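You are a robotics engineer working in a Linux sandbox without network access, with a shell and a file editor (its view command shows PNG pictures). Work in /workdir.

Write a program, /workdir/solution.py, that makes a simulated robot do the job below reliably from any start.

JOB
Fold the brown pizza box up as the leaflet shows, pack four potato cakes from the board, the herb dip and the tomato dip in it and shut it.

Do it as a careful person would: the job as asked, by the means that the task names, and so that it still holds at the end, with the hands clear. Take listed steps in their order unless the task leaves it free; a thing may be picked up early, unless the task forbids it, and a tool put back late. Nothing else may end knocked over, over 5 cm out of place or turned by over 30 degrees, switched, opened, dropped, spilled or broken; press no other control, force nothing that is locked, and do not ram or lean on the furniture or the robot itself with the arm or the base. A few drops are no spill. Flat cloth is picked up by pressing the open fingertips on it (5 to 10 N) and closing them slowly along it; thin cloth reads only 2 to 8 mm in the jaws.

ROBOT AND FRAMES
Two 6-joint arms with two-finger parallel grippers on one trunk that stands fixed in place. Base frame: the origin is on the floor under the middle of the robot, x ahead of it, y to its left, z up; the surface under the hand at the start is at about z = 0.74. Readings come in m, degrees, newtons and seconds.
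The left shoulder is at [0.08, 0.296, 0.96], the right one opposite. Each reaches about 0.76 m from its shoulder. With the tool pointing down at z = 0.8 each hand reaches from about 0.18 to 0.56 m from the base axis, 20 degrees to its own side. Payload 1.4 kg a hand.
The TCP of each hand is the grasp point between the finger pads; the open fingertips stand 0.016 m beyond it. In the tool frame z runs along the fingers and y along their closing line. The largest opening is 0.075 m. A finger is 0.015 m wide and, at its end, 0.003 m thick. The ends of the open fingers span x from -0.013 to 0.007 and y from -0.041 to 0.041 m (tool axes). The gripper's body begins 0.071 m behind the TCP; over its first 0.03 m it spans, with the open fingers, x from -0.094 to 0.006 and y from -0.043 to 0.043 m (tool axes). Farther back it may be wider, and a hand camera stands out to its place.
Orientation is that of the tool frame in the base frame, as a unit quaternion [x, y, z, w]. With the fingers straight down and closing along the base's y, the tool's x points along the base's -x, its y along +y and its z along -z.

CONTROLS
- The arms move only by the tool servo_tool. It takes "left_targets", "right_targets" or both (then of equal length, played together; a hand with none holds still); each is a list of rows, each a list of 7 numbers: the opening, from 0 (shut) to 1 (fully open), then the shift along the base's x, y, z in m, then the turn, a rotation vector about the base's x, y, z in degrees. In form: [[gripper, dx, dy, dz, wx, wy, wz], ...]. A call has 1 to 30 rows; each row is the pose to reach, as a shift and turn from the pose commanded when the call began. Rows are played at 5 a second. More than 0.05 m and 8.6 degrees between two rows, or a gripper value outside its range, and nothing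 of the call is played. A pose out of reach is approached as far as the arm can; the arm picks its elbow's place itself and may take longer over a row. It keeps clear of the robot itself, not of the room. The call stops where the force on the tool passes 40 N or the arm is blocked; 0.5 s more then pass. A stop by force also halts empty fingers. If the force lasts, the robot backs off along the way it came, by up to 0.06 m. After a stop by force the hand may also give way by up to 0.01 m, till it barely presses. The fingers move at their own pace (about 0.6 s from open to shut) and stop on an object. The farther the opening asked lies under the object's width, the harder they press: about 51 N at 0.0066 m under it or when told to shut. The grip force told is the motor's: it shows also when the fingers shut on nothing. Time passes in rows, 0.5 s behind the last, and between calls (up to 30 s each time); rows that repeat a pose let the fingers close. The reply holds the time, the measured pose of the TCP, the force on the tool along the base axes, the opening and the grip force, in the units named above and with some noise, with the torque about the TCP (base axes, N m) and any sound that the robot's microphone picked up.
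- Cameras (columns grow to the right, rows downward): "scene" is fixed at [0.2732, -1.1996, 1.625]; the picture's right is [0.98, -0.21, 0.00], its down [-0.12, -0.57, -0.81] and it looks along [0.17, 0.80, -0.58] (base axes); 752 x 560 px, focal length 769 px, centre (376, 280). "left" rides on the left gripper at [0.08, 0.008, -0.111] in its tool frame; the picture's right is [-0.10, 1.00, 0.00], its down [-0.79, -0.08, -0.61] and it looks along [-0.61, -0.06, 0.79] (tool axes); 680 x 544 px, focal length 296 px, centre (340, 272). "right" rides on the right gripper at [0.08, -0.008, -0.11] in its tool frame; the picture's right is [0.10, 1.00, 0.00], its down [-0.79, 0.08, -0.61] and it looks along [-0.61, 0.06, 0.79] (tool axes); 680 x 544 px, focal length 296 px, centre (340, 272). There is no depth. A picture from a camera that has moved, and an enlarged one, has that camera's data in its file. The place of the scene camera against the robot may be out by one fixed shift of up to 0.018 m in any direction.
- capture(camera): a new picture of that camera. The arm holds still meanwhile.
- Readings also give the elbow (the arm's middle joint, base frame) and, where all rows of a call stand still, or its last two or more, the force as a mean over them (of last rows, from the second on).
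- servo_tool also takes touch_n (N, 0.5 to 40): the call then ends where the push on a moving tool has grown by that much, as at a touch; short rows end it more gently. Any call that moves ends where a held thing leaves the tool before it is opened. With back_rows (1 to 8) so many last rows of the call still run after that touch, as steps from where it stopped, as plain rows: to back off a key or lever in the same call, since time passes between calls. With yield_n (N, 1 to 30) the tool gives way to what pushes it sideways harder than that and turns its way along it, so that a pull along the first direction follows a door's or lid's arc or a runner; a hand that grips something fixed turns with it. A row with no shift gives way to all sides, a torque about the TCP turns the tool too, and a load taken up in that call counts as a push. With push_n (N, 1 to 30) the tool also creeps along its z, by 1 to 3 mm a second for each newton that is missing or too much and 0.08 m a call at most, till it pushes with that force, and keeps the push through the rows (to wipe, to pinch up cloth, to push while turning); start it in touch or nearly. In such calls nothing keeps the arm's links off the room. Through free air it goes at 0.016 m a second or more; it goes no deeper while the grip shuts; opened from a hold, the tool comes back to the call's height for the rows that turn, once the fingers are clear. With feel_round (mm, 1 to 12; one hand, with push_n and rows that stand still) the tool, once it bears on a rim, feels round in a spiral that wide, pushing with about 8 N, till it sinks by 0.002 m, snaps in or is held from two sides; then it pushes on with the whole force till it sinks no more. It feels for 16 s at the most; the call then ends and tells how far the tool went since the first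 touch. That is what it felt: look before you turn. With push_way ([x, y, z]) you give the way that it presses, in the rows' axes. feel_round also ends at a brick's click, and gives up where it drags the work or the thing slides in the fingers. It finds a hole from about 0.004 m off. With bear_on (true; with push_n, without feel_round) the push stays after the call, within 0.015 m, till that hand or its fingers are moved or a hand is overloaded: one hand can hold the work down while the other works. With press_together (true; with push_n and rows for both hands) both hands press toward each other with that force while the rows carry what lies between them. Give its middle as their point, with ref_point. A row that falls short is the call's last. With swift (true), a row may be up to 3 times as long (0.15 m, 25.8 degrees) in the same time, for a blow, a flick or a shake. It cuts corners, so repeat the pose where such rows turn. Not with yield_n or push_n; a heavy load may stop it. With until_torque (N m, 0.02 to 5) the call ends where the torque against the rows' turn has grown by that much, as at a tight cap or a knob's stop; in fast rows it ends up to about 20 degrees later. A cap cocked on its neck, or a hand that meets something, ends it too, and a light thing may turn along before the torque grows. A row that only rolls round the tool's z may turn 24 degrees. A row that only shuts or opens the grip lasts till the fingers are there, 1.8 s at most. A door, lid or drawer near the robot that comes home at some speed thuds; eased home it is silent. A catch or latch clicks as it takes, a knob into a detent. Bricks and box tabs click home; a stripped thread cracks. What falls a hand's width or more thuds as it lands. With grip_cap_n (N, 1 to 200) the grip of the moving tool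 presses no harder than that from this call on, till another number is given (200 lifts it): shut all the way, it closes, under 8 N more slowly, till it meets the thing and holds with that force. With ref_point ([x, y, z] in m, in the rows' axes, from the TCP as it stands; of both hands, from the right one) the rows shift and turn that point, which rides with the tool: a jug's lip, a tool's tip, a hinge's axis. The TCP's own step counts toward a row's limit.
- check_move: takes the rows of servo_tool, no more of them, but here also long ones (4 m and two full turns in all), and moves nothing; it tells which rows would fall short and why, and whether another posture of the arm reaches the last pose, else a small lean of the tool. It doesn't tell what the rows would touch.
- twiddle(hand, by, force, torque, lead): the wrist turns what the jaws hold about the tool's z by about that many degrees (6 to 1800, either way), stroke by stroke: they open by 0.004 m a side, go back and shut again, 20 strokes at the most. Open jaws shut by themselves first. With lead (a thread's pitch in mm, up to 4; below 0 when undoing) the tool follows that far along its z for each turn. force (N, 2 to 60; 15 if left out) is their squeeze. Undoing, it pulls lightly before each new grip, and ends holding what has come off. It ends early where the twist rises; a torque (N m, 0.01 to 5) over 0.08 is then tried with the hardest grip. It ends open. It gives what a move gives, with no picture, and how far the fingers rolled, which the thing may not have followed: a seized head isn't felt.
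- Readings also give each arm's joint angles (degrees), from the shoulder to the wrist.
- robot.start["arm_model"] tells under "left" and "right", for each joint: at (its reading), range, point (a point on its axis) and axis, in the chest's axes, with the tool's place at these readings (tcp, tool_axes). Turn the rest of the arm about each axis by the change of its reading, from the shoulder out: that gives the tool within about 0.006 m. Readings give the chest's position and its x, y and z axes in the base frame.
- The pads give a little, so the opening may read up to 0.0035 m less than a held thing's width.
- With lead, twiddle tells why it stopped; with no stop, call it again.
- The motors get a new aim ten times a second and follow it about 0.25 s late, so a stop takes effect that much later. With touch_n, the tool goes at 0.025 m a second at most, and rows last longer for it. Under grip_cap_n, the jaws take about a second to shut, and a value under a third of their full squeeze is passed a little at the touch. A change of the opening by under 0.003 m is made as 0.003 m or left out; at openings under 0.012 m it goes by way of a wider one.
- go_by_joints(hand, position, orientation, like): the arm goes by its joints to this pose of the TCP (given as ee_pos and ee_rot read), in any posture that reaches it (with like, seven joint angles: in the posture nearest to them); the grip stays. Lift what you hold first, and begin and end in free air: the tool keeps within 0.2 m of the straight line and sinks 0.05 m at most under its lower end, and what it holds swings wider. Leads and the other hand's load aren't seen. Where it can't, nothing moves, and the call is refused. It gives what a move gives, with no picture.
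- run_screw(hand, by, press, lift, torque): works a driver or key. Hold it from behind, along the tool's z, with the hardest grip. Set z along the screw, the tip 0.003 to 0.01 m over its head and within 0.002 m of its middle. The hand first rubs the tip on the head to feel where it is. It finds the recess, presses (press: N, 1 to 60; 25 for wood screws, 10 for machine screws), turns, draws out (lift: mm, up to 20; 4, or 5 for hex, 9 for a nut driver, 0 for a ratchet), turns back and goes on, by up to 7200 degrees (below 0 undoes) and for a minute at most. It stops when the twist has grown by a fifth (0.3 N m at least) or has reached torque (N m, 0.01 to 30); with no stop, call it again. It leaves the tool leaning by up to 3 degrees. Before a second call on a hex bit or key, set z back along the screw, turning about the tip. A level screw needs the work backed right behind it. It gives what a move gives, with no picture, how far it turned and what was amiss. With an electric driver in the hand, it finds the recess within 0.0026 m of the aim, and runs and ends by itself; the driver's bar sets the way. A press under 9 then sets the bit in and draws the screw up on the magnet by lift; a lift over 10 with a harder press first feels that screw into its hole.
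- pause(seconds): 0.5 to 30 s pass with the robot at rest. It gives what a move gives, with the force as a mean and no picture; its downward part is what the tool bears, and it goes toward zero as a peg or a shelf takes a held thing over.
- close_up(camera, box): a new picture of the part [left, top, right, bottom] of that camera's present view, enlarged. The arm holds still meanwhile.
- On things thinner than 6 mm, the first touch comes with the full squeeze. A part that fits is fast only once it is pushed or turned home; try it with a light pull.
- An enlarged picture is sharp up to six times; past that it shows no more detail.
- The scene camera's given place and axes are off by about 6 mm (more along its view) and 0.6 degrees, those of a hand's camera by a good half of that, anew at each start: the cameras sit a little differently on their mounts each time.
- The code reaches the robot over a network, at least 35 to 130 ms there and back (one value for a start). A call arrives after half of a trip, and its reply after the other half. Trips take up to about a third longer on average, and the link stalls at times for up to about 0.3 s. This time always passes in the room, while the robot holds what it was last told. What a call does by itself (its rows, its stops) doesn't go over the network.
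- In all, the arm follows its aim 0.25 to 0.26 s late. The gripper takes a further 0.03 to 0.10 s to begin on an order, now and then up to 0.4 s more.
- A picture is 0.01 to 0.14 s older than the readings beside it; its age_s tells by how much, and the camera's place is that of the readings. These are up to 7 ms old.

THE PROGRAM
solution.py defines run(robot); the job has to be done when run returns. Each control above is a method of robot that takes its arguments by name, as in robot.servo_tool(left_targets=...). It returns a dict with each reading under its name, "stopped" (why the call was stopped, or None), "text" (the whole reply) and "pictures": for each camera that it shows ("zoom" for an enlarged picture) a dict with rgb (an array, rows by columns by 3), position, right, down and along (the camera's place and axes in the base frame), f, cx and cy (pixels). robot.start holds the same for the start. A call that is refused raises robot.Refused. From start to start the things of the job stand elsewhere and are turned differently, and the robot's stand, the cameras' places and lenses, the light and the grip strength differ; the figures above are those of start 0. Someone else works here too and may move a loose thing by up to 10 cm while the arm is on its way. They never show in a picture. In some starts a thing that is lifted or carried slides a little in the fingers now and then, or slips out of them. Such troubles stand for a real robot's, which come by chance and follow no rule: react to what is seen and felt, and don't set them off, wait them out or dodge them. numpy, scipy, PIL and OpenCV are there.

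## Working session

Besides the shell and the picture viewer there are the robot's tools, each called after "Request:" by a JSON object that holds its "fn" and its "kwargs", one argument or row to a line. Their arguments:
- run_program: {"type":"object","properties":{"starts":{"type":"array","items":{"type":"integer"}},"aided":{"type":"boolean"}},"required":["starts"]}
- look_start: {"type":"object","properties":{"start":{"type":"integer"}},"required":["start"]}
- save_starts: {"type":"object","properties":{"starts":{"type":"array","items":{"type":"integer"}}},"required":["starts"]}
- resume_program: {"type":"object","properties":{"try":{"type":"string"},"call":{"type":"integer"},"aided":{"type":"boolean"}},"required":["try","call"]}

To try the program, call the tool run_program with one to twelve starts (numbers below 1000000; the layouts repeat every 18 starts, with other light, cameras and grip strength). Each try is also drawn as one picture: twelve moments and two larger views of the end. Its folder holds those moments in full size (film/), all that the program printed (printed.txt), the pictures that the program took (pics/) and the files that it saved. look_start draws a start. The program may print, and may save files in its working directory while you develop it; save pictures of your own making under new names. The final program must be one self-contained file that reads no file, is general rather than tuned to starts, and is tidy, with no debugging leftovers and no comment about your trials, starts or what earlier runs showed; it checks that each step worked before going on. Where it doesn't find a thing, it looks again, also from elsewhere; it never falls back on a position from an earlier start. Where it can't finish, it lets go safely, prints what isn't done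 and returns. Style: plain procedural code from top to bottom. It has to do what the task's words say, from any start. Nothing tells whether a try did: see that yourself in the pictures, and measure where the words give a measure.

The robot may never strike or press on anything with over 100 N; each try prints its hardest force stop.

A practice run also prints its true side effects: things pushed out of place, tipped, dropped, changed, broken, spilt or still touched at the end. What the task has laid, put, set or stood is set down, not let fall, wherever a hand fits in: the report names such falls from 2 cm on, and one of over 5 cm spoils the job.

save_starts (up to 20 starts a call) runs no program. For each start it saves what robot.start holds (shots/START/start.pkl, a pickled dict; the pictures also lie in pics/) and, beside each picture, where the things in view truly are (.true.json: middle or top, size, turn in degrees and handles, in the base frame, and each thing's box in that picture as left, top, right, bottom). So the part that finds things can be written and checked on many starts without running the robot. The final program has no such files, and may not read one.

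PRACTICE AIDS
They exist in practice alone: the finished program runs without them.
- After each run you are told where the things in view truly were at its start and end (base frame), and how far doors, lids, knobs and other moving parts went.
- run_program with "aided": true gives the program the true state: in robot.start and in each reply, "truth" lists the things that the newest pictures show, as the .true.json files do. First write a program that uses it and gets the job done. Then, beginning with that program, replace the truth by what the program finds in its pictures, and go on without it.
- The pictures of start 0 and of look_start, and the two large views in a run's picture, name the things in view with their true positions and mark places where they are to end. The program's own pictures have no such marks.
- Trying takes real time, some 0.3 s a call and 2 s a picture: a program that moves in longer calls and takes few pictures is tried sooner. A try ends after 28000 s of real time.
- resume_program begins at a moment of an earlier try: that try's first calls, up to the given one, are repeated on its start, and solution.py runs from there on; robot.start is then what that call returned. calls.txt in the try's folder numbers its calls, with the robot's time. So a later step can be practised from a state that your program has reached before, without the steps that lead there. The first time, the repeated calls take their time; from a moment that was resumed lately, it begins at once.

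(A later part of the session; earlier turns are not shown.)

```bash
cd /workdir && cat front.py lid.py dev.py e0.py e16.py lg2.sh
```

```text
# ---------------------------------------------------------------- the front wall

FRONT = ['front wall', 'wall top', 'inner wall']
# Stages of the roll: the front wall's angle, the inner wall's angle to it, how far out on it the fingertip bears, the hand's tilt and the jaws' spare width.
ROLL = [(64, 30, .035, 50, .03), (78, 40, .032, 52, .025), (82, 60, .037, 52, .01), (84, 72, .037, 44, .006), (85, 84, .033, 36, .005), (85, 96, .032, 28, .004),
        (86, 108, .032, 20, .004), (87, 120, .035, 12, .004), (88, 132, .039, 6, .004), (89, 146, .04, 2, .003), (90, 160, .039, 0, .002)]


def hold_down(h, spot, press):
    R = easier(h, spot, hand_turn(W.box.B[:, 1] * (1 if h == 'left' else -1), 1, 0, 22))
    reach_over(h, spot, R, .002, height=.1)
    move(h, way(spot + UP * .015, R, 0), way(n=1), way(spot + UP * .003, n=2), way(push=-press * UP, n=4))


def front_pose(point, tilt, w=0, push=(0, 0), x=.055, slant=22):
    """The left hand with its inner fingertip at this point (outward, up) from the front crease."""
    out = -W.box.B[:, 1]
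    return way(on_box(x, -.1015 - point[0], HALF + point[1]), hand_turn(out, 1, slant, -tilt), w / .075, push[0] * out + push[1] * UP, ref=tip(w / .075, -1), step=.012)


def along_and_off(angle):
    """Directions (outward, up) along a panel that is raised so far, and away from its outer face."""
    a = np.radians(angle)
    return np.array([np.cos(a), np.sin(a)]), np.array([np.sin(a), -np.cos(a)])


def roll_pose(wall, curl, reach, tilt, spare, gap=0, press=0):
    """The left hand with its inner fingertip on the inner wall, or a gap off it, and the outer one behind the front wall."""
    (front, behind), (top, _), (inner, off) = map(along_and_off, wall + np.array([0, np.interp(curl, (0, 125, 180), (0, 22, 60)), curl]))
    point = .051 * front + .0069 * top + reach * inner + off * (HALF + .003 * max(0, np.cos(np.radians(tilt - wall - curl))))
    w = np.clip((HALF - point @ behind) / np.sin(np.radians(wall + tilt)) + spare, 0, .068)
    return front_pose(point + gap * off, tilt, w, press * (inner * .7 * (115 < curl < 150) - off))


def scoop_front():
    """While the right hand holds the box down, the left lifts the front wall by the inner wall, then gets under it and stands it up."""
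    def pose(angle, press):
        along, off = along_and_off(angle)
        return front_pose(.04 * along + .004 * off, 45, push=-press * off)

    start, curl = front_pose((.122, .01), 42), W.box.angle['wall top'] + W.box.angle['inner wall']
    hold_down('right', on_box(.035, .025), 15)
    reach_over('left', start.at, start.R, 0, start.ref, .08)
    move('left', start, way(n=2), front_pose((.09, .012), 42, push=(-1, .5)), grip_cap_n=40)
    if W.box.angle['front wall'] < 15:
        for wall in (12, 25, 38, 50):
            move('left', roll_pose(wall, max(48, curl + 18), .025, 45, -.1, press=3.5), way(n=1))
            rp(f'lift{wall} e{sq((W.box.B.T@(true_pose("left")[0]-W.arm["left"].p)*1000).round().astype(int))}', 'left')  #DEV
            trim('left', .6)
        trim('left', 0)
        move('left', roll_pose(25, curl, .03, 45, -.1), front_pose((.1, .03), 42), front_pose((.085, .006), 42))
    move('left', front_pose((.065, .005), 43, push=(-.5, 0)), way(n=1), front_pose((.04, .006), 45, push=(-1, 0)), way(n=1))
    rp('under', 'left')  #DEV
    if (fingertip('left') - on_box(0, -.1015)) @ W.box.B[:, 1] < -.049:
        raise Hitch('the fingers did not get under the front wall')
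    for angle in (30, 50, 68, 80, 87, 87):
        move('left', pose(angle, 4), way(n=1))
        rp(f'scoop{angle} e{sq((W.box.B.T@(true_pose("left")[0]-W.arm["left"].p)*1000).round().astype(int))}', 'left')  #DEV
        trim('left', .6)
    trim('left', 0)
    move('left', pose(65, 1), pose(45, 0), front_pose((.06, .03), 45), front_pose((.085, .05), 45), front_pose((.11, .11), 45))


def stand_front(wall):
    """Push the front wall upright with the outer finger, so that an inner wall that is curled already passes over the ears."""
    def pose(angle, gap=0, back=0, press=0):
        tilt = np.interp(angle, (55, 85), (50, 40))
        (along, off), (across, behind) = along_and_off(angle), along_and_off(180 - tilt)
        return front_pose(.036 * along + (.002 + gap) * off + .075 * across + back * behind, tilt, .075, -press * off)

    start = pose(wall, .008, .05)
    reach_over('left', start.at, start.R, .075, start.ref, .04)
    move('left', start, way(n=2), pose(wall, .006), grip_cap_n=40)
    for angle in (65, 76, 85):
        move('left', pose(angle, press=3), way(n=1))
        rp(f'stand{angle}', 'left')  #DEV
        trim('left', .6)


def roll_front():
    """The left hand rolls the inner wall over the ears and pinches it to the front wall; the right holds the box, then presses the rim."""
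    wall, curl = W.box.angle['front wall'], min(88, W.box.angle['wall top'] + W.box.angle['inner wall'])
    stages = [(w, max(c, curl + 4), *rest) for w, c, *rest in ROLL if (c > 90 if curl > 65 else w > min(wall, 80))]
    hold_down('right', on_box(.035, .025), 15)
    if curl > 65:
        stand_front(wall)
    else:
        start = roll_pose(wall, curl, .036, 50, .04, .018)
        reach_over('left', start.at, start.R, start.g * .075, start.ref, .06)
        move('left', start, way(n=2), grip_cap_n=40)
    for stage in stages:
        move('left', roll_pose(*stage, press=np.clip(1.5 + (stage[1] - curl) / 14, 0, 6)), way(n=1))
        if stage[1]>60: rp(f'roll{stage[:2]} e{sq((W.box.B.T@(true_pose("left")[0]-W.arm["left"].p)*1000).round().astype(int))}', 'left')  #DEV
        if stage[1] < 150:
            trim('left', .6)
    trim('left', 0)
    move('left', front_pose((-.003, .021), 0, 0, (0, -3)), way(n=16), grip_cap_n=35)
    rp('pinch', 'left')  #DEV
    if not .005 < width('left') < .02:
        raise Hitch('the inner wall is caught')
    find_rim(-.075)
    press_rim(-.075)


def find_rim(x):
    """Bring the right hand over the pinched wall and find its rim anew, as the box has given way a little."""
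    h, inward = 'right', W.box.B[:, 1]
    R = max((tool(lean(-inward, 18), roll * W.box.B[:, 0]) for roll in (1, -1)), key=lambda R: R[:, 0] @ inward)
    move(h, way(push=0 * UP, n=3), way(W.arm[h].p + UP * .07))
    travel(h, on_box(x, -.085, .105), R, 0)
    pinched = reshaped(W.box, {**dict.fromkeys(NAMES[1:7], 88), **dict(zip(FRONT, (90, 60, 120)))})
    found = fit([develop(take_view(h))], pinched, [.001, .003], np.r_[.008, .008, 3, [1.5] * 14], (20, 10, 5, 2.5))
    W.box = reshaped(found.box, W.box.angle)
    seen(found, ())  #DEV


def press_rim(x):
    """The right hand presses the tabs on the floor; the left, closing, slides them over their slots and, opening, lets them sink in."""
    h, clicks, spot = 'right', W.clicks, on_box(x, -.096, .058)
    move(h, way(spot + UP * .015), way(n=2))
    for press in (23, 26, 28, 30):
        move('left', way(g=.015 / .075, n=4))
        rp('opened', 'left')  #DEV
        move(h, way(spot, n=2), way(push=-5 * UP, n=2), way(push=-press * UP, n=3), way(n=2))
        rp('p15', h)  #DEV
        move('left', way(g=0, n=8), grip_cap_n=35)
        rp('closed', 'left')  #DEV
        with suppress(Hitch):
            move(h, way(push=-(press + 3) * UP, n=2), way(n=1))
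        rp('more', h)  #DEV
        move('left', way(g=.015 / .075, n=6))
        rp('opened', 'left')  #DEV
        move(h, way(push=0 * UP, n=5), way(spot + UP * .008))
        rp('off', h)  #DEV
        if W.clicks > clicks:
            break
    make_way()
    move('left', way(g=1, n=6))


def raise_front(x, y):
    for attempt in range(5):
        if W.box.angle['front wall'] > 34 - 2 * attempt:
            return
        place_box(x, y, -.1)
        try_to(scoop_front)
        W.box.angle['front wall'] = 45
        park('left')
        observe(-.13, FRONT[::2])
    raise Failed('the front wall does not stay up')


def latch_front(x, y):
    """Roll the inner wall in till the front wall stands by itself, which it does only with the tabs in their slots."""
    for attempt in range(5):
        if W.box.angle['front wall'] > 82:
            W.box.angle.update({**dict.fromkeys(NAMES[1:7], 89), **dict(zip(FRONT, (90, 80, 100)))})
            W.latched = True
            return
        place_box(x, y, -.1, .01)
        clicks = W.clicks
        try_to(roll_front)
        W.box.angle.update(zip(FRONT, (90, 80, 100) if W.clicks > clicks else (50, 25, 70)))
        park('left')
        observe(-.1, FRONT[:1] if W.clicks > clicks else FRONT)
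    raise Failed('the front wall does not click home')


# ---------------------------------------------------------------- the lid

def pull_lid():
    """Pinch the lid's near wing and draw the lid up, far enough for its end to stay off the table."""
    def pose(wall, lid, **k):
        a, t = np.radians([wall, wall + lid])
        point = on_box(.092, .1015 + .0535 * np.cos(a) + .075 * np.cos(t) - .02 * np.sin(t), HALF + .0535 * np.sin(a) + .075 * np.sin(t) + .02 * np.cos(t))
        return way(point, rot(across, (wall + lid) * .65 - 15) @ R, **k)

    h, across = 'right', W.box.B[:, 0]
    R = easier(h, on_box(.092, .23, .02), tool(-UP, across))
    start = pose(W.box.angle['back wall'], W.box.angle['lid'])
    reach_over(h, start.at, start.R, .04, height=.08)
    move(h, way(start.at + UP * .04, start.R, .5), start, way(n=1), way(g=0, n=6), grip_cap_n=30)
    rp('pinch', h)  #DEV
    move(h, *[pose(a, min(a * .5, 8 + a * .22), push=rot(across, a) @ UP * np.interp(a, (0, 17, 60), (0, 2, 3.5))) for a in np.linspace(W.box.angle['back wall'], 42, 10)], way(n=3))
    rp('pulled', h)  #DEV
    move(h, *[pose(a, a * .2, push=0 * UP) for a in np.linspace(42, 21, 4)], way(g=.5, n=3), way(pose(21, 0).at + UP * .12))
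    W.box.angle['back wall'] = 10


def behind_lid(y, z, tilt, ahead=0, down=0):
    """The right hand's shut fingertips at this place of the box's middle plane, pointing to its front and pushing ahead and down."""
    back, point = W.box.B[:, 1], on_box(0, y, z)
    slant = 25 if tilt > 30 else np.interp(W.box.c[0], (.33, .37), (13, 25))
    turns = [rot(back, slant) @ hand_turn(-back, 1, 0, t) for t in range(tilt, 8, -2)]
    return way(point, next((R for R in turns if room('right', point, R) > 2), turns[-1]), 0, -ahead * back - down * UP, step=.012)


def sweep(*path):
    move('right', *[behind_lid(*stage) for stage in path], way(n=1))
    rp('sweep', 'right')  #DEV


def get_behind_lid():
    """Bring the right hand round the lid's end and push the lid up till the back wall is nearly upright."""
    a = np.radians(W.box.angle['back wall'])
    end, z = .1015 + .2455 * np.cos(a), np.clip(.2455 * np.sin(a) - .05, .024, .08)
    start = behind_lid(min(.42, end + .11), .19, 20)
    travel('right', start.at, start.R, 0)
    if W.box.angle['back wall'] < 65:
        sweep((end + .08, z + .03, 35), (end + .04, z, 50), (end - .02, z, 55), (max(.18, end - .07), .09, 55, 1))
    sweep((.17, .09, 55, 2))


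def lift_lid():
    """While the left hand holds the box down, the right creases the back wall upright."""
    hold_down('left', on_box(0, 0), 10)
    if W.box.angle['back wall'] < 12:
        pull_lid()
        rise('right', .16)
    get_behind_lid()
    sweep((.12, .09, 55, 3), *[(.1, .09, 55, 3)] * 8)
    sweep((.2, .1, 55), (.36, .1, 40), (.42, .16, 20))
    move('left', way(push=0 * UP, n=3), way(on_box(0, -.03, .11)))


def raise_lid(x, y):
    for attempt in range(3):
        place_box(x, y, .1, .008)
        try_to(lift_lid)
        observe(0, ['lid'], 'left')
        if W.box.angle['back wall'] > 20:
            return park('right')
    raise Failed('the back wall does not stay up')


def fork(y, z, tilt, w, ahead=0, up=0):
    """The left hand astride the front wall, its inner fingertip at this place of the box's middle plane."""
    slant = np.clip((radius('left', on_box(0, -.08)) - .44) / .004, 0, 25)
    return front_pose((-.1015 - y, z - HALF), tilt, w, (-ahead, up), 0, slant)


def close_lid():
    """The right hand brings the lid down; the left steadies the front wall, then leads the flap in behind it like a shoehorn."""
    half_shut = W.box.angle['lid'] > 25
    start = fork(-.15, .11, 30, .04) if half_shut else fork(-.078, .11, 0, .04)
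    reach_over('left', start.at, start.R, .04, start.ref, .01)
    move('left', start, way(n=2))
    if half_shut:
        move('left', fork(-.103, .075, 45, .04))
    else:
        move('left', fork(-.078, .034, 0, .04), way(n=1), way(g=0, n=5), grip_cap_n=35)
        rp('pinch', 'left')  #DEV
        if not .006 < width('left') < .02:
            raise Hitch('the front wall is not between the fingers')
    get_behind_lid()
    sweep((.15, .1, 55, 2), (.1, .11, 55, 2), (.068, .105, 50, 2, 1))
    move('left', *[fork(-.083, .037, 0, .03), fork(-.083, .044, 30, .035)] * (not half_shut), fork(-.083, .047, 55, .04), way(n=1))
    rp('fork', 'left')  #DEV
    sweep((.035, .105, 40, 1, 1), (0, .102, 30, 0, 1))
    move('left', fork(-.085, .045, 42, .035, 1), way(n=1), fork(-.087, .043, 30, .035, 1), way(n=1), fork(-.0885, .042, 20, .035, 1), way(n=1))
    rp('steep', 'left')  #DEV
    sweep((-.02, .1, 30, 0, 4), (-.02, .085, 30, 0, 7), (-.02, .075, 30, 0, 10))
    move('left', fork(-.103, .075, 20, .035, -1, 2), fork(-.15, .11, 30, .035))
    sweep(*[(-.02, .056, 25, 0, 10)] * 6)
    sweep((-.02, .056, 25), (-.02, .08, 25), (.05, .14, 35), (.2, .15, 35))


def shut_lid():
    for attempt in range(4):
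        try_to(close_lid)
        observe(-.16, ['lid'], 'left')
        if W.box.angle['back wall'] + W.box.angle['lid'] > 174:
            return
    raise Failed('the lid does not stay shut')
np.set_printoptions(precision=3,suppress=True,linewidth=200)
import pickle,os,builtins
def print(*a): builtins.print(*a,file=open('log.txt','a'))
def say(*a): builtins.print(*a);print(*a)
TR={};HIDE=[];LOUD=[0];GAUGE=[np.eye(3),np.zeros(3)];NV=[0]
def trace():
    r=W.reply;note(r)
    extra=[l for l in r['text'].split('\n') if not any(k in l.split(':')[0] for k in('clock','_ee_','_force','mean force','_torque','_width','_joint angles','_elbow','joints allow','chest','stops so far'))]
    if extra: print(f"{r['clock']:.0f} EXTRA",[e[:160] for e in extra])
def note(r):
    for t in r.get('truth') or []: TR[t['name'].replace('brown pizza box ','')]=t
    W.last_truth=r.get('truth') or []
def sq(a): return ','.join(map(str,a))
def short(n): return ''.join(w[0] for w in n.split())
TN=lambda n:{'flap':'lid flap'}.get(n,n.replace('near','right').replace('far','left'))
def tbox():
    b=TR.get('brown pizza box')
    if not b: return W.box.c,W.box.B
    return GAUGE[0]@[*b['centre'][:2],.74]+GAUGE[1],GAUGE[0]@rot(UP,b['yaw'])
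def gauge():
    GAUGE[:]=np.eye(3),np.zeros(3);c,B=tbox();Q=W.box.B@B.T;GAUGE[:]=Q,W.box.c-Q@c
def angles():
    b=TR.get('brown pizza box')
    if not b: return ''
    return (f"TILT{b['tilt']:.0f} " if b['tilt']>1 else '')+' '.join(f"{short(t['name'][16:])}={t['now']:.0f}" for t in sorted(W.last_truth,key=lambda t:t['name']) if abs(t.get('now',0))>2.5 and not any(k in t['name'] for k in HIDE))
def seen(f,worked):
    c,B=tbox();NV[0]=W.robot.n;save()
    print(f"{W.reply['clock']:.0f} see{NV[0]} @{sq((f.box.c[:2]*1000).round().astype(int))},{f.box.yaw:.0f} d{sq(((f.box.c-c)[:2]*1000).round().astype(int))},{heading(B.T@f.box.B[:,0]):.1f} {len(f.hits)}/{len(f.tried)}",*[f"{short(n)}={f.box.angle[n]:.0f}" for n in worked],'|',angles())
    ims=[]
    pickle.dump(([dict(camera=v.camera,rgb=cv2.imencode('.png',v.rgb)[1],free=np.packbits(v.free>.5),p=v.p,R=v.R,f=v.f,centre=v.centre) for v in f.views],f.box,W.gain,c,B,W.last_truth),open(f'vw{NV[0]}.pkl','wb'))
    for v,e in zip(f.views,f.edges):
        im=v.rgb.copy()
        for P in panel_corners(f.box):
            if ((P-v.p)@v.R[:,2]).min()>.02: cv2.polylines(im,[np.round((project(v,(P[::2]+P[1::2])/2)-.5)*16).astype(np.int32)],True,(0,0,255),1,cv2.LINE_AA,4)
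        for u in e.pixel: cv2.circle(im,tuple(np.round((u-.5)*16).astype(int)),20,(255,0,0),-1,cv2.LINE_AA,4)
        ims.append(im)
    cv2.imwrite(f'see{NV[0]}.jpg',np.hstack(ims)[...,::-1])
def zoom(P,size):
    if not hasattr(W,'scene0'): W.scene0=W.robot.capture(camera='scene')['pictures']['scene']
    p=W.scene0;d=np.asarray(P)-p['position'];z=d@p['along'];u,v=p['cx']+p['f']*(d@p['right'])/z,p['cy']+p['f']*(d@p['down'])/z
    w=size/2*p['f']/z;hh=w*560/752;u=np.clip(u,w,752-w);v=np.clip(v,hh,560-hh)
    note(W.robot.close_up(camera='scene',box=[int(u-w),int(v-hh),int(u+w),int(v+hh)]))
def rp(t,h,level=1):
    if level>LOUD[0]: return
    g=width(h)/.075;p,R=true_pose(h);c,B=tbox();f=lambda v:sq((B.T@(p+R@v-c)*1000).round(0).astype(int))
    print(f"{W.reply['clock']:.0f}   {t} {h[0]}",f(tip(g,-1)),f(tip(g,1)),'z',sq((B.T@R[:,2]*100).round(0).astype(int)),f"w{width(h)*1000:.0f} g{W.reply[h+'_finger_force']:.0f}",'F',sq((B.T@force(h)).round(0).astype(int)),'b',sq((B.T@(c-W.box.c)*1000)[:2].round().astype(int)),angles())
class Spy:
    def __init__(s,r): s.r=r;s.n=0;s.start=r.start;s.Refused=r.Refused
    def __getattr__(s,k):
        def f(**a):
            s.n+=1;r=getattr(s.r,k)(**a)
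            if k=='capture': note(r)
            if k!='servo_tool' and 'heard' in r['text']: print('HEARD in',k,s.n,r['text'][r['text'].index('heard'):][:40])
            return r
        return f
def save():
    d={k:v for k,v in vars(W).items() if k not in('robot','scene0')};d['reply']={k:v for k,v in W.reply.items() if k not in('pictures','arm_model')}
    pickle.dump((d,GAUGE,TR,NV,W.robot.n),open(f'st{W.robot.n}.pkl','wb'))
def mark(name):
    save();print('MARK',name,W.robot.n,round(W.reply['clock']));builtins.print(name.split()[-1],W.robot.n,end='; ')
def restore(robot,blob):
    import base64,zlib
    d,g,tr,nv,n=pickle.loads(zlib.decompress(base64.b64decode(blob)));vars(W).update(d);GAUGE[:]=g;TR.update(tr);NV[:]=nv
    for a in W.arm.values(): a.lost=getattr(a,'lost',True)
    W.latched=d.get('latched',W.box.angle['front wall']>82);W.clicks=0;W.robot=robot;robot.n=n;W.reply=d.get('reply',robot.start)
def food_seen(view,item,near):
    c,B=tbox();T=[t for t in W.last_truth if 'cake' in t['name'] or 'dip' in t['name']]
    P=[GAUGE[0]@[*t['centre'][:2],.74]+GAUGE[1] for t in T]
    f=near[0] if near else item
    e=sq(((f.at-min(P,key=lambda p:np.linalg.norm(p-f.at)))[:2]*1000).round().astype(int)) if P else ''
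    if LOUD[0] or not near: print('  food',W.robot.n,item.kind,'box',sq((in_box(f.at)[:2]*1000).round().astype(int)),'err',e,'worth %.2f'%f.worth if near else 'NONE')
    im=view.rgb.copy();im[view.free<.5]//=2
    for g in food_in(view,.4): cv2.circle(im,tuple(project(view,g.at+UP*.02).round().astype(int)),4,(0,0,255),-1)
    cv2.imwrite(f'food{W.robot.n}.jpg',im[...,::-1])
    pickle.dump((dict(camera=view.camera,rgb=cv2.imencode('.png',view.rgb)[1],free=np.packbits(view.free>.5),p=view.p,R=view.R,f=view.f,centre=view.centre),W.box,W.gain),open(f'fv{W.robot.n}.pkl','wb'))
def blob_miss(robot,blob):
    import base64,zlib
    d=pickle.loads(zlib.decompress(base64.b64decode(blob)))[0];r=d['reply']
    if 'left_ee_pos' in robot.start: return sum(np.linalg.norm(np.subtract(r[h+'_ee_pos'],robot.start[h+'_ee_pos'])) for h in HANDS)
    return min(np.linalg.norm(r[h+'_ee_pos']+Rot.from_quat(r[h+'_ee_rot']).as_matrix()@d['arm'][h].camera_p-p['position'])+abs(p['f']-0)*0 for h,p in robot.start['pictures'].items() if h in HANDS)
def begin(robot):
    if 'BLOB' in globals():
        m=[blob_miss(robot,b) for b in BLOB];print('blob',np.argmin(m),np.round(np.array(m)*1000,1));restore(robot,BLOB[np.argmin(m)])
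    else: note(robot.start)
    return getattr(W,'done',0)
_set_up=set_up
def set_up(robot):
    if 'BLOB' not in globals(): _set_up(robot)
import inspect
STR={}
def stretched(plans):
    for h,v in plans.items():
        e=min(r.q[2] for r in v)
        if e<42:
            n=[f.function for f in inspect.stack(0)[2:8] if f.function not in('go','move','travel','reach_over','sweep','play')][0]+h[0]
            if e<STR.get(n,99)-3: STR[n]=e;print('  elbow',n,round(e))
HIDE+=['ear','wall top','inner']
_pk=pack
def pack():
    HIDE.extend(['wall','side','wing','flap'])
    try: _pk()
    finally: del HIDE[-4:]
STEPS[5]=('packing',pack)
_pr=press_rim
def press_rim(x):
    t=W.reply['clock']
    _pr(x)
    print('rim%.0fs'%(W.reply['clock']-t))
HIDE+=['ear','wall top','inner','side']
def loud(f):
    def g(*a):
        LOUD[0]=1
        try: return f(*a)
        finally: LOUD[0]=0
    g.__name__=f.__name__
    return g
free_bearing=loud(free_bearing)
#!/bin/bash
# lg2.sh run_start : very compact: angle progress + events
python3 - "$@" <<'P'
import sys,re,glob
for d in sorted(glob.glob(f'runs/{sys.argv[1]}*/log.txt')):
    print('==',d.split('/')[1]);out=[]
    for l in open(d):
        l=l.strip()
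        m=re.match(r'(\d+) see(\d+) @(\S+) d(\S+) (\d+)/(\d+)(.*)\|(.*)',l)
        if m:
            e=[abs(float(x)) for x in m[4].split(',')];tr=dict(x.split('=') for x in m[8].split() if '=' in x)
            s=''
            for x in m[7].split():
                k,v=x.split('=');t=tr.get({'ns':'rs','fs':'ls','nw':'rlw','f':'lf'}.get(k,'llw' if k=='fw' and 'rlw' in tr and 'fw' not in tr else k))
                s+=x+(f'({t})' if t and abs(int(t)-int(v))>5 else '')+' '
            if max(e[:2])>4 or e[2]>1.5 or int(m[5])<.72*int(m[6]): s+=f'[{m[2]}:{m[4]} {m[5]}/{m[6]}]'
            out.append(s.strip() or '.')
        elif l.startswith('MARK'): out.append('|'+l.split()[-2]+'\n')
        elif 'EXTRA' in l: out.append('' if 'stopped in row' in l else '{'+l[l.index('[')+2:][:40]+'}')
        elif l.startswith(('cal','FAILED','Not done','The box')): pass
        else: out.append('<'+re.sub(r'stopped in | \(hand on.*|; the comm.*|the force on the tool passed its limit at|the arm was |would fall short.*\(| hand','',l)[:95]+'>')
    print(' '.join(out))
P
```

```bash
cd /workdir && cat see.py
```

```text
# ---------------------------------------------------------------- the box as a set of hinged panels

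def both_halves(half):
    return half + [(-x, y) for x, y in half[::-1]]


def mirrored(outline, sx=-1, sy=1):
    return [(sx * x, sy * y) for x, y in outline[::sx * sy]]


HALF = .0015
SIDE = [(.0965, -.0985), (.1476, -.0985), (.1476, .0995), (.0965, .0995)]
EAR = [(.100, -.1585), (.136, -.1585), (.146, -.139), (.146, -.098), (.100, -.098)]
WING = [(.092, .161), (.1003, .1627), (.108, .168), (.120, .182), (.135, .208), (.135, .324), (.092, .341)]
# Name: (panel it hangs on, a point of its crease, the way it points when flat, outline). The box's +x is its near side, +y its lid.
PANELS = {
    'base': (None, (0, 0), (0, 0), both_halves([(.0965, -.1015), (.0965, .1015)])),
    'near side': ('base', (.0965, 0), (1, 0), SIDE),
    'far side': ('base', (-.0965, 0), (-1, 0), mirrored(SIDE)),
    'near front ear': ('near side', (0, -.0982), (0, -1), EAR),
    'far front ear': ('far side', (0, -.0982), (0, -1), mirrored(EAR)),
    'near back ear': ('near side', (0, .0982), (0, 1), mirrored(EAR, 1, -1)),
    'far back ear': ('far side', (0, .0982), (0, 1), mirrored(EAR, -1, -1)),
    'front wall': ('base', (0, -.1015), (0, -1), both_halves([(.098, -.1525), (.098, -.1015)])),
    'wall top': ('front wall', (0, -.1525), (0, -1), both_halves([(.0945, -.1594), (.0945, -.1525)])),
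    'inner wall': ('wall top', (0, -.1594), (0, -1), both_halves([(.0915, -.2096), (.0945, -.1594)])),
    'back wall': ('base', (0, .1015), (0, 1), both_halves([(.0965, .1015), (.0965, .155)])),
    'lid': ('back wall', (0, .155), (0, 1), both_halves([(.092, .155), (.092, .347)])),
    'near wing': ('lid', (.092, 0), (1, 0), WING),
    'far wing': ('lid', (-.092, 0), (-1, 0), mirrored(WING)),
    'flap': ('lid', (0, .347), (0, 1), both_halves([(.087, .347), (.075, .390)])),
}
NAMES = list(PANELS)
CORNERS = [np.array([(x, y, z) for x, y in PANELS[n][3] for z in (-HALF, HALF)]) for n in NAMES]


def outline_samples():
    """Points along all panels' edges: panel number, place and outward direction."""
    rows = []
    for i, name in enumerate(NAMES):
        outline = np.array(PANELS[name][3])
        for a, b in zip(outline, np.roll(outline, -1, 0)):
            length = np.linalg.norm(b - a)
            t, count = (b - a) / length, int((length - .004) / .005) + 1
            for s in (np.arange(count) - (count - 1) / 2) * .005 + length / 2:
                x, y = a + t * s
                on_tab = y < -.209 and .032 < abs(x) < .074
                if length > .008 and not on_tab:
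                    rows.append([i, x, y, 0, t[1], -t[0], 0])
    rows = np.array(rows)
    return rows[:, 0].astype(int), rows[:, 1:4], rows[:, 4:7]


SAMPLE_PANEL, SAMPLE_AT, SAMPLE_OUT = outline_samples()


def new_box(x, y, yaw, angles=None):
    return Bag(c=np.array([x, y, TABLE]), yaw=yaw, B=rot(UP, yaw), angle=dict(angles or dict.fromkeys(NAMES[1:], 0)))


def panel_frames(box):
    frames = {'base': (box.B, box.c + UP * HALF)}
    for name in NAMES[1:]:
        parent, pivot, out, _ = PANELS[name]
        Q, pivot, (R, t) = rot([out[1], -out[0], 0], box.angle[name]), np.r_[pivot, 0], frames[parent]
        frames[name] = R @ Q, t + R @ (pivot - Q @ pivot)
    return np.array([R for R, t in frames.values()]), np.array([t for R, t in frames.values()])


def panel_corners(box):
    return [corners @ R.T + t for corners, R, t in zip(CORNERS, *panel_frames(box))]


# ---------------------------------------------------------------- pictures

GRID = .004
MAP_X, MAP_Y = np.arange(.08, .8, GRID), np.arange(-.85, .5, GRID)
FINGER = np.array([(x, y, z) for x, back, z in ((.012, .008, .022), (-.012, .008, .022), (.012, .028, -.06), (-.05, .028, -.06)) for y in (-.004, back)])
PALM = np.array([(x, y * side, z) for x, y, z in ((.008, .046, -.068), (-.05, .046, -.068), (.008, .04, -.14)) for side in (-1, 1)])


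def camera_pose(view, model, mount):
    a = W.arm[view.camera]
    p, R = forward(model, view.q)[:2]
    return p + R @ (a.camera_p + mount[:3]), R @ Rot.from_rotvec(mount[3:]).as_matrix() @ a.camera_R


def project(view, points):
    d = (points - view.p) @ view.R
    return view.centre + view.f * d[..., :2] / np.maximum(d[..., 2:], .02)


def on_plane(view, pixel, z):
    ray = view.R @ np.r_[(pixel - view.centre) / view.f, 1]
    return view.p + ray * (z - view.p[2]) / ray[2]


def fill(shape, polygons):
    mask = np.zeros(shape, np.uint8)
    for points in polygons:
        cv2.fillConvexPoly(mask, cv2.convexHull(np.round((points - .5) * 16).astype(np.int32)), 1, shift=4)
    return mask


def sample(image, pixels):
    return map_coordinates(image, [pixels[..., 1] - .5, pixels[..., 0] - .5], order=1)


def picture_pose(picture):
    return np.array(picture['position']), Rot.from_matrix(np.column_stack([picture['right'], picture['down'], picture['along']])).as_matrix()


def take_view(camera):
    """A new picture, with its camera's pose as well as that is known and a mask of what the gripper leaves free."""
    picture = W.robot.capture(camera=camera)['pictures'][camera]
    view = Bag(camera=camera, rgb=picture['rgb'], f=picture['f'], centre=np.array([picture['cx'], picture['cy']]))
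    view.p, view.R = picture_pose(picture)
    view.free = np.ones(view.rgb.shape[:2], np.float32)
    if camera in HANDS:
        a = W.arm[camera]
        R = view.R @ a.camera_R.T
        p = view.p - R @ a.camera_p
        view.q = inverse(a.told, p, R, read_joints(camera), slack=10)[0] - .08 * a.slip
        gripper = [PALM] + [(FINGER + [0, width(camera) / 2, 0]) * [1, side, 1] for side in (-1, 1)]
        view.free -= fill(view.free.shape, [project(view, points @ R.T + p) for points in gripper])
        view.p, view.R = camera_pose(view, a.true, a.mount)
    return view


def from_above(view, image, z=TABLE, xs=MAP_X, ys=MAP_Y):
    points = np.stack(np.meshgrid(xs, ys, [z], indexing='ij'), -1)[:, :, 0]
    return sample(image, project(view, points)) * ((points - view.p) @ view.R[:, 2] > .05)


def table_colour(views):
    """Gains that make the table grey: it is the coolest large patch of the work area."""
    colours = np.vstack([np.stack([from_above(v, v.rgb[..., k] * v.free)[MAP_X > .36] for k in range(3)], -1).reshape(-1, 3) for v in views])
    colours = colours[(colours.min(1) > 70) & (colours.max(1) < 250)]
    warmth = (colours[:, 0] - colours[:, 2]) / colours.sum(1)
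    grey = np.median(colours[abs(warmth - np.percentile(warmth, 15)) < .01], 0)
    return (grey.mean() / grey).astype(np.float32)


def develop(view):
    """Add the view's warmth, and its evidence for card: 1 card, -1 something else, 0 unknown."""
    rgb = view.rgb.astype(np.float32)
    rgb[..., 0] = np.maximum(rgb[..., 0], (rgb[..., 0] > 247) * (1.8 * rgb[..., 1] - .8 * rgb[..., 2]))  # red burns out first on bright card
    rgb = cv2.GaussianBlur(rgb, (0, 0), .8) * W.gain[view.camera]
    view.light = rgb.mean(-1)
    view.warmth = (rgb[..., 0] - rgb[..., 2]) / (3 * view.light + 20)
    view.green = (rgb[..., 1] - (rgb[..., 0] + rgb[..., 2]) / 2) / (3 * view.light + 20)
    view.card = np.clip((view.warmth - .1) / .025, -1, 1) * np.clip((view.light - 15) / 30, 0, 1) * view.free
    view.card[view.warmth > .3] = 0
    return view


# ---------------------------------------------------------------- fitting the box to pictures

def search(views, box, distance, turns):
    """The pose near the given one at which the box's shadow, cast from the cameras, covers the most card."""
    best, half, reach = (-np.inf, box), 125, int(distance / GRID)
    centre = (box.c[:2] - [MAP_X[0], MAP_Y[0]]) / GRID
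    maps = [cv2.warpAffine(from_above(v, v.card), np.array([[1, 0, half + reach - centre[1]], [0, 1, half + reach - centre[0]]]),
                           (2 * (half + reach) + 1,) * 2) for v in views]
    for turn in turns:
        corners, score = panel_corners(new_box(*box.c[:2], box.yaw + turn, box.angle)), 0
        for view, evidence in zip(views, maps):
            cast = [view.p + (P - view.p) * (view.p[2] - TABLE) / np.maximum(view.p[2] - P[:, 2:], .03) for P in corners]
            shadow = fill((2 * half + 1,) * 2, [(P - box.c)[:, 1::-1] / GRID + half + .5 for P in cast])
            score = score + cv2.matchTemplate(evidence, shadow.astype(np.float32), cv2.TM_CCORR)
        shifts = (np.moveaxis(np.indices(score.shape), 0, -1) - reach) * GRID
        score = score - 1000 * np.linalg.norm(shifts, axis=-1) - abs(turn)
        k = np.unravel_index(score.argmax(), score.shape)
        if score[k] > best[0]:
            best = score[k], new_box(*(box.c[:2] + shifts[k]), box.yaw + turn, box.angle)
    return best[1]


def silhouette(view, box):
    return fill(view.free.shape, [project(view, P) for P in panel_corners(box)])


def find_edges(view, box, reach):
    """Pair points of the model's silhouette with the nearest edge of the card in the picture."""
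    R, t = (v[SAMPLE_PANEL] for v in panel_frames(box))
    P, out, face = (R @ SAMPLE_AT[..., None])[..., 0] + t, (R @ SAMPLE_OUT[..., None])[..., 0], R[:, :, 2]
    middle = project(view, P)
    along = project(view, P + 1e-4 * np.cross(face, out)) - middle
    normal = along[:, ::-1] * [1, -1] / (np.linalg.norm(along, axis=1, keepdims=True) + 1e-12)
    normal *= np.sign(((project(view, P + 1e-4 * out) - middle) * normal).sum(1))[:, None]
    side = np.sign(((project(view, P + 1e-4 * face) - middle) * normal).sum(1)) * HALF
    pixel, depth = project(view, P + face * side[:, None]), (P - view.p) @ view.R[:, 2]
    mask, usable = silhouette(view, box), depth > .05
    for gap in (2 + .002 * view.f / np.maximum(depth, .05), 3 + .005 * view.f / np.maximum(depth, .05)):
        beyond = pixel + normal * gap[:, None]
        usable &= (sample(mask, beyond) == 0) & (sample(view.free, beyond) == 1)
    i = np.flatnonzero(usable & (sample(view.free, pixel - 4 * normal) == 1))
    steps = np.arange(-reach - 4, reach + 4.1, .5)
    line = pixel[i, None] + normal[i, None] * steps[:, None]
    warmth, free = sample(view.warmth, line), sample(view.free, line)
    inside, outside, slope = warmth[:, :-16], warmth[:, 16:], warmth[:, 6:-10] - warmth[:, 10:-6]
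    fits = (inside > .1) & (outside < .11) & (inside - outside > .04) & (free[:, 16:] == 1)
    score = np.where(fits, slope, 0) / (1 + (steps[8:-8] / reach) ** 2)
    k, r = score[:, 1:-1].argmax(1) + 1, np.arange(len(i))
    a, b, c = slope[r, k - 1], slope[r, k], slope[r, k + 1]
    found = steps[8:-8][k] + .25 * np.clip((a - c) / np.minimum(a - 2 * b + c, -1e-6), -2, 2)
    good = score[r, k] > .015
    j = i[good]
    return Bag(panel=SAMPLE_PANEL[j], at=SAMPLE_AT[j] + np.outer(side[j], UP), normal=normal[j], pixel=pixel[j] + normal[j] * found[good, None], tried=SAMPLE_PANEL[i])


def fit(views, box, camera_spread, box_spread, reaches):
    """Adjust the box's pose and crease angles and the cameras, each within its spread, till the silhouettes lie on the card's edges."""
    def varied(x):
        moved = [Bag(**{**vars(v), 'p': v.p + y[:3], 'R': Rot.from_rotvec(y[3:]).as_matrix() @ v.R}) for v, y in zip(views, x[17:].reshape(-1, 6))]
        return moved, new_box(*(box.c[:2] + x[:2]), box.yaw + x[2], {n: box.angle[n] + d for n, d in zip(NAMES[1:], x[3:])})

    def misses(x):
        moved, trial = varied(x)
        R, t = panel_frames(trial)
        return np.concatenate([((project(v, (R[e.panel] @ e.at[..., None])[..., 0] + t[e.panel]) - e.pixel) * e.normal).sum(1) for v, e in zip(moved, edges)])

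    spread = np.r_[box_spread, np.tile(np.repeat(camera_spread, 3), len(views))]
    basis = np.diag(spread)[:, spread > 0]
    u = np.zeros(basis.shape[1])
    for reach in reaches:
        moved, trial = varied(basis @ u)
        edges = [find_edges(v, trial, reach) for v in moved]
        e = misses(basis @ u)
        J = np.column_stack([(misses(basis @ u + 1e-4 * b) - e) / 1e-4 for b in basis.T])
        step = np.zeros(len(u))
        for width_px in np.geomspace(reach, reach / 4, 6):
            weight = 1 / (1 + ((e + J @ step) / width_px) ** 2) ** 2 / 2
            information = J.T @ (J * weight[:, None]) + np.eye(len(u))
            step = -np.linalg.solve(information, J.T @ (weight * e) + u)
        u += step
    moved, trial = varied(basis @ u)
    return Bag(views=moved, box=trial, covariance=basis @ np.linalg.inv(information) @ basis.T, edges=edges,
               tried=np.concatenate([e.tried for e in edges]), hits=np.concatenate([e.panel for e in edges])[abs(misses(basis @ u)) < 1.5])


def reshaped(box, angles):
    return new_box(*box.c[:2], box.yaw, {**box.angle, **angles})


def scan_angle(views, box, name):
    """The box with the angle of this crease at which its silhouettes cover the most card; the lid takes the back wall along."""
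    shapes = [{'back wall': min(a, 86), 'lid': max(0, a - 86)} for a in range(0, 184, 4)] if name == 'lid' else [{name: a} for a in range(-4, 125, 4)]
    return max((reshaped(box, shape) for shape in shapes),
               key=lambda trial: sum(v.card[silhouette(v, trial) > 0].sum() for v in views) - 2 * abs(trial.angle[name] - box.angle[name]))


def fit_box(views, box, worked, distance, turn):
    """The box near the given state, of which the worked creases' angles are only guessed. If it fits badly, the raised ones are doubted too."""
    def refined(start, loose):
        found = fit(views, start, [.0012, .004], np.r_[.01, .01, 3, [15 if name in loose else 2 for name in NAMES[1:]]], (14, 7, 4, 2.5))
        found.loose, found.share = loose, len(found.hits) / max(1, len(found.tried))
        found.merit = 2 * len(found.hits) - len(found.tried) - sum(abs(found.box.angle[name] - box.angle[name]) for name in loose) / 20
        return found

    placed = search(views, scan_angle(views, box, 'lid') if 'lid' in worked else box, distance, np.arange(-turn, turn + 1, 3))
    best = refined(placed, [*worked, *['back wall'] * ('lid' in worked)])
    for name in [*worked, *(n for n in NAMES[1:] if n not in worked and box.angle[n] > 8)]:
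        if name in worked or .3 < best.share < .77:
            scanned = scan_angle(views, best.box if best.share > .77 else reshaped(placed, {n: best.box.angle[n] for n in best.loose}), name)
            other = max((refined(reshaped(scanned, {name: scanned.angle[name] + d}), [*{*best.loose, name}]) for d in (0, -12, 12)), key=lambda f: f.merit)
            best = other if other.merit > best.merit + 30 * (name not in worked) else best
    best.sure = len(best.hits) > 60 and best.share > .7 and all(sum(best.hits == i) + 4 >= .35 * sum(best.tried == i) for i in map(NAMES.index, worked))
    best.angles = {name: best.box.angle[name] for name in best.loose if best.sure}
    return best


# ---------------------------------------------------------------- the table's edge and the food

FINE_X, FINE_Y = np.arange(.15, .8, .002), np.arange(-.45, .5, .002)


def table_edge(views):
    grey = sum(from_above(v, (abs(v.warmth) < .03) * (v.light > 60) * v.free) for v in views)
    other = sum(from_above(v, (v.warmth > .04) * (v.card < 0) * v.free) for v in views)
    share = ((grey - other) / (grey + other + 1))[:, (MAP_Y > -.7) & (MAP_Y < .3)].mean(1)
    return MAP_X[np.argmax(np.cumsum(-share)[MAP_X < .45])] + GRID


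def find_food(view, floor, least_steep=.6):
    """The cakes and dips in the view, taken to stand at this height; a dip is a coloured ring round a white label."""
    r = np.hypot(*np.mgrid[-17:18, -17:18]) * .002
    band = lambda inner, outer: ((r >= inner) & (r < outer)) / ((r >= inner) & (r < outer)).sum()
    disc, ring, found = band(0, .026) - .5 * band(.028, .033), band(.018, .023) - band(0, .014), []
    for kind, colour, height, shape in (('cake', (view.warmth > .24) & (view.green > -.07), .014, disc), ('tomato dip', view.green < -.07, .026, ring),
                                        ('herb dip', (view.green > .05) & (view.warmth > -.03), .026, ring)):
        score = cv2.filter2D(from_above(view, colour * view.free, floor + height, FINE_X, FINE_Y), -1, shape)
        while score.max() > .55:
            i, j = np.unravel_index(score.argmax(), score.shape)
            near = np.hypot(FINE_X[:, None] - FINE_X[i], FINE_Y - FINE_Y[j]) < .035
            weight = np.maximum(score - .9 * score[i, j], 0) * near
            at = np.array([weight.sum(1) @ FINE_X / weight.sum(), weight.sum(0) @ FINE_Y / weight.sum(), floor])
            steep = unit(view.p - at)[2]
            if steep > least_steep:
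                found.append(Bag(kind=kind, at=at, worth=score[i, j] * steep))
            score[near] = 0
    return found


def merge_food(found):
    kept = []
    for item in sorted(found, key=lambda f: -f.worth):
        if all(np.linalg.norm(item.at[:2] - k.at[:2]) > .035 for k in kept):
            kept.append(item)
    return kept


# ---------------------------------------------------------------- calibrating the arms on the flat blank

def camera_from_blank(view, box):
    """Where the camera truly stood against the flat blank, with the covariance of that."""
    seen = search([view], box, .06, np.arange(-12, 13, 3))
    Q = box.B @ seen.B.T
    view = Bag(**{**vars(view), 'p': box.c + Q @ (view.p - seen.c), 'R': Q @ view.R})
    return fit([view], box, [.03, .1], np.zeros(17), (24, 16, 8, 4, 2.5))


def calibrate(views, box):
    """Find each arm's errors and its camera's mount, and the blank's pose, from views of the flat blank."""
    def misses(u):
        x = u * spread
        Q, centre, out = rot(UP, x[-1]), box.c + np.r_[x[-3:-1], 0], []
        arms = {h: (corrected(W.arm[h].told, y[:11]), y[11:]) for h, y in zip(HANDS, x[:-3].reshape(2, -1))}
        for f in fits:
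            p, R = camera_pose(f.view, *arms[f.view.camera])
            out.append(f.whiten @ np.r_[Q.T @ (p - centre) + box.c - f.view.p, rotvec(Q.T @ R @ f.view.R.T)])
        return np.r_[np.ravel(out), u - usual / spread]

    fits = [f for f in (camera_from_blank(v, box) for v in views) if len(f.hits) > max(60, .6 * len(f.tried))]
    for f in fits:
        f.view = f.views[0]
        f.whiten = np.linalg.inv(np.linalg.cholesky(f.covariance[17:, 17:] / 2 + np.diag([.0007] * 3 + [.003] * 3) ** 2))
    spread = np.r_[np.tile([1.5] * 6 + [.009, .005, .003, .006, .008] + [.003] * 3 + [.006] * 3, 2), .05, .05, 10]
    usual = np.r_[np.tile([0, .8] + [0] * 6 + [.002, 0, -.012] + [0] * 6, 2), 0, 0, 0]
    u = usual / spread
    for limit in (12, 6, np.inf):
        if min(sum(f.view.camera == h for f in fits) for h in HANDS) < 5:
            return None
        u = least_squares(misses, u, loss='soft_l1', f_scale=1.5, max_nfev=12).x
        off = np.linalg.norm(misses(u)[:-len(u)].reshape(-1, 6), axis=1)
        fits = [f for f, e in zip(fits, off) if e < limit]
    x = u * spread
    for h, y in zip(HANDS, x[:-3].reshape(2, -1)):
        a = W.arm[h]
        a.true, a.mount = corrected(a.told, y[:11]), y[11:]
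        a.p, a.R = forward(a.true, a.q)[:2]
        print('cal', h[0], y[:6].round(1), (y[6:9] * 1000).round(), np.degrees(y[9:11]).round(1), (y[11:14] * 1000).round(1), len(fits), off.mean().round(1))  #DEV
    for view in views:
        view.p, view.R = camera_pose(view, W.arm[view.camera].true, W.arm[view.camera].mount)
    return new_box(*(box.c[:2] + x[-3:-1]), box.yaw + x[-1])
```

```bash
cd /workdir && for s in 25 33; do echo == $s; sed -n '/MARK folding the lid/,$p' runs/122_start$s/log.txt | cut -c1-260 | head -50; done
```

```text
== 25
MARK folding the lid 1070 1558
1564 see1076 @384,-86,180 d0,0,-0.2 351/404 l=-1 bw=32 | 
stock 3 c-119,-292:91 c-230,-337:74 c-199,-258:72 c-148,-371:61 h-35,-326:92 t-67,-403:70
gh44.5/6.4
1597 see1100 @384,-85,180 d0,2,-0.5 88/90 | 
gt44.8/5.5
1624 see1119 @386,-89,180 d1,-2,-0.2 56/58 | 
gc39.8/4.9
HITCH transfer the cake is not in the fingers
1654 see1145 @385,-86,180 d1,1,-0.3 350/391 l=-0 bw=32 | 
stock 3 c-118,-294:92 c-228,-338:77 c-197,-258:75 c-145,-370:62 h-34,56:76 t38,58:81
1679 EXTRA ['stopped in row 15 (left hand): the held thing left the tool; the commanded pose is now the measured one']
gc39.9/4.6
1684 EXTRA ['stopped in row 15 (left hand): the held thing left the tool; the commanded pose is now the measured one']
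HITCH transfer stopped in row 15 (left hand): the held thing left the tool; the commanded pose is now the measured one
1694 see1181 @384,-86,180 d0,1,-0.2 336/379 l=1 bw=30 | 
stock 8 c-150,-371:80 c-230,-337:78 c-198,-258:77 h-34,55:75 t38,58:79
FAILED some of the food is not found
Not done: packing, shutting the box (some of the food is not found).
== 33
MARK folding the lid 1125 1636
1642 see1131 @386,-85,181 d-1,-1,0.6 318/393 bw=31 l=0 | 
stock 2 c12,-288:92 c-65,-329:80 c-30,-213:66 c-104,-249:47 h48,-170:86 t89,-245:66
HITCH transfer left hand would fall short: row 2, 3, 4, 5, 6, 7, 8, 9, 10, 11, 12, 13, 14, 15 (row 2: the arm would meet the robot's body; short by 0.005 m and 0.0 d
1670 see1158 @385,-86,180 d-3,-1,0.4 299/366 bw=31 l=-0 | 
stock 2 c11,-289:92 c-66,-330:80 c-31,-213:67 c-106,-251:49 h47,-170:86 t89,-245:66
HITCH transfer left hand would fall short: row 2, 3, 4, 5, 6, 7, 8, 9, 10, 11, 12, 13, 14, 15 (row 2: the arm would meet the robot's body; short by 0.003 m and 0.0 d
1694 see1185 @384,-85,180 d-4,-1,0.4 331/386 l=-2 bw=33 | 
stock 2 c10,-289:92 c-67,-330:80 c-32,-213:67 c-106,-249:47 h46,-170:85 t88,-245:66
HITCH transfer left hand would fall short: row 3, 4, 5, 6, 7, 8, 9, 10, 11, 12, 13, 14, 15 (row 3: the arm would meet the robot's body; short by 0.004 m and 0.0 degr
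1719 see1212 @384,-86,180 d-4,-1,0.5 311/390 bw=33 l=-2 | 
stock 3 c-67,-331:95 c10,-289:92 c-110,-257:89 c-32,-214:70 h46,-170:87 t86,-247:73
HITCH transfer left hand would fall short: row 2, 3, 4, 5, 6, 7, 8, 9, 10, 11, 12, 13, 14, 15 (row 2: the arm would meet the robot's body; short by 0.007 m and 0.0 d
1748 see1242 @384,-85,180 d-4,-1,0.5 337/393 l=-1 bw=32 | 
stock 3 c-67,-330:95 c10,-289:92 c-110,-256:89 c-32,-213:64 h46,-170:85 t86,-246:74
HITCH transfer left hand would fall short: row 2, 3, 4, 5, 6, 7, 8, 9, 10, 11, 12, 13, 14, 15 (row 2: the arm would meet the robot's body; short by 0.004 m and 0.0 d
1778 see1272 @384,-86,180 d-4,-1,0.5 322/393 l=-2 bw=32 | 
stock 3 c-67,-330:95 c10,-288:92 c-110,-256:90 c-32,-213:66 h46,-170:86 t86,-246:75
HITCH transfer left hand would fall short: row 2, 3, 4, 5, 6, 7, 8, 9, 10, 11, 12, 13, 14, 15 (row 2: the arm would meet the robot's body; short by 0.006 m and 0.0 d
1807 see1302 @385,-86,180 d-3,-1,0.6 316/393 l=-0 bw=31 | 
stock 3 c-66,-331:96 c11,-289:92 c-109,-256:90 c-31,-213:66 h47,-170:88 t87,-247:74
HITCH transfer left hand would fall short: row 2, 3, 4, 5, 6, 7, 8, 9, 10, 11, 12, 13, 14, 15 (row 2: the arm would meet the robot's body; short by 0.004 m and 0.0 d
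1837 see1332 @384,-85,180 d-4,-1,0.5 315/390 bw=32 l=-2 | 
stock 3 c-67,-330:95 c10,-289:92 c-110,-256:90 c-32,-214:67 h46,-170:86 t86,-246:75
HITCH transfer left hand would fall short: row 2, 3, 4, 5, 6, 7, 8, 9, 10, 11, 12, 13, 14, 15 (row 2: the arm would meet the robot's body; short by 0.006 m and 0.0 d
1867 see1362 @385,-86,180 d-3,-1,0.5 312/389 l=-1 bw=32 | 
stock 2 c11,-288:92 c-66,-329:81 c-31,-213:64 c-106,-250:48 h47,-170:88 t88,-245:70
HITCH transfer left hand would fall short: row 2, 3, 4, 5, 6, 7, 8, 9, 10, 11, 12, 13, 14, 15 (row 2: the arm would meet the robot's body; short by 0.005 m and 0.0 d
1891 see1389 @385,-86,180 d-3,-1,0.5 303/371 bw=31 l=-0 | 
stock 3 c-66,-331:96 c11,-289:92 c-109,-256:90 c-31,-213:65 h46,-170:86 t87,-246:75
HITCH transfer left hand would fall short: row 2, 3, 4, 5, 6, 7, 8, 9, 10, 11, 12, 13, 14, 15 (row 2: the arm would meet the robot's body; short by 0.005 m and 0.0 d
1921 see1419 @385,-85,180 d-3,-1,0.5 324/381 l=-1 bw=32 | 
stock 3 c-66,-330:95 c11,-288:92 c-110,-256:90 c-31,-213:64 h47,-169:86 t87,-246:75
HITCH transfer left hand would fall short: row 2, 3, 4, 5, 6, 7, 8, 9, 10, 11, 12, 13, 14, 15 (row 2: the arm would meet the robot's body; short by 0.005 m and 0.0 d
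1950 see1449 @384,-84,180 d-4,0,0.4 328/405 bw=32 l=-1 | 
stock 3 c-66,-329:95 c11,-287:92 c-110,-255:89 c-31,-212:66 h46,-169:86 t87,-245:74
HITCH transfer left hand would fall short: row 2, 3, 4, 5, 6, 7, 8, 9, 10, 11, 12, 13, 14, 15 (row 2: the arm would meet the robot's body; short by 0.005 m and 0.0 d
1980 see1479 @384,-85,180 d-4,-1,0.5 342/392 l=-1 bw=33 | 
stock 3 c-67,-330:95 c10,-288:92 c-110,-256:89 c-32,-213:70 h46,-170:86 t86,-246:74
HITCH transfer left hand would fall short: row 2, 3, 4, 5, 6, 7, 8, 9, 10, 11, 12, 13, 14, 15 (row 2: the arm would meet the robot's body; short by 0.005 m and 0.0 d
2010 see1509 @384,-86,180 d-3,-1,0.5 304/371 bw=33 l=-2 | 
stock 3 c-66,-330:95 c11,-289:92 c-110,-256:90 c-32,-214:68 h46,-170:86 t87,-246:75
HITCH transfer left hand would fall short: row 2, 3, 4, 5, 6, 7, 8, 9, 10, 11, 12, 13, 14, 15 (row 2: the arm would meet the robot's body; short by 0.007 m and 0.0 d
2039 see1539 @385,-85,180 d-3,-1,0.5 315/391 bw=31 l=-0 | 
stock 3 c-66,-330:95 c11,-289:92 c-109,-256:90 c-32,-214:68 h47,-170:85 t87,-246:75
HITCH transfer left hand would fall short: row 2, 3, 4, 5, 6, 7, 8, 9, 10, 11, 12, 13, 14, 15 (row 2: the arm would meet the robot's body; short by 0.005 m and 0.0 d
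2068 see1569 @385,-85,180 d-3,-1,0.5 311/384 bw=31 l=-0 | 
stock 3 c-66,-330:95 c11,-289:92 c-109,-256:90 c-31,-214:66 h46,-170:86 t87,-247:74
HITCH transfer left hand would fall short: row 2, 3, 4, 5, 6, 7, 8, 9, 10, 11, 12, 13, 14, 15 (row 2: the arm would meet the robot's body; short by 0.005 m and 0.0 d
FAILED the food cannot be packed
```

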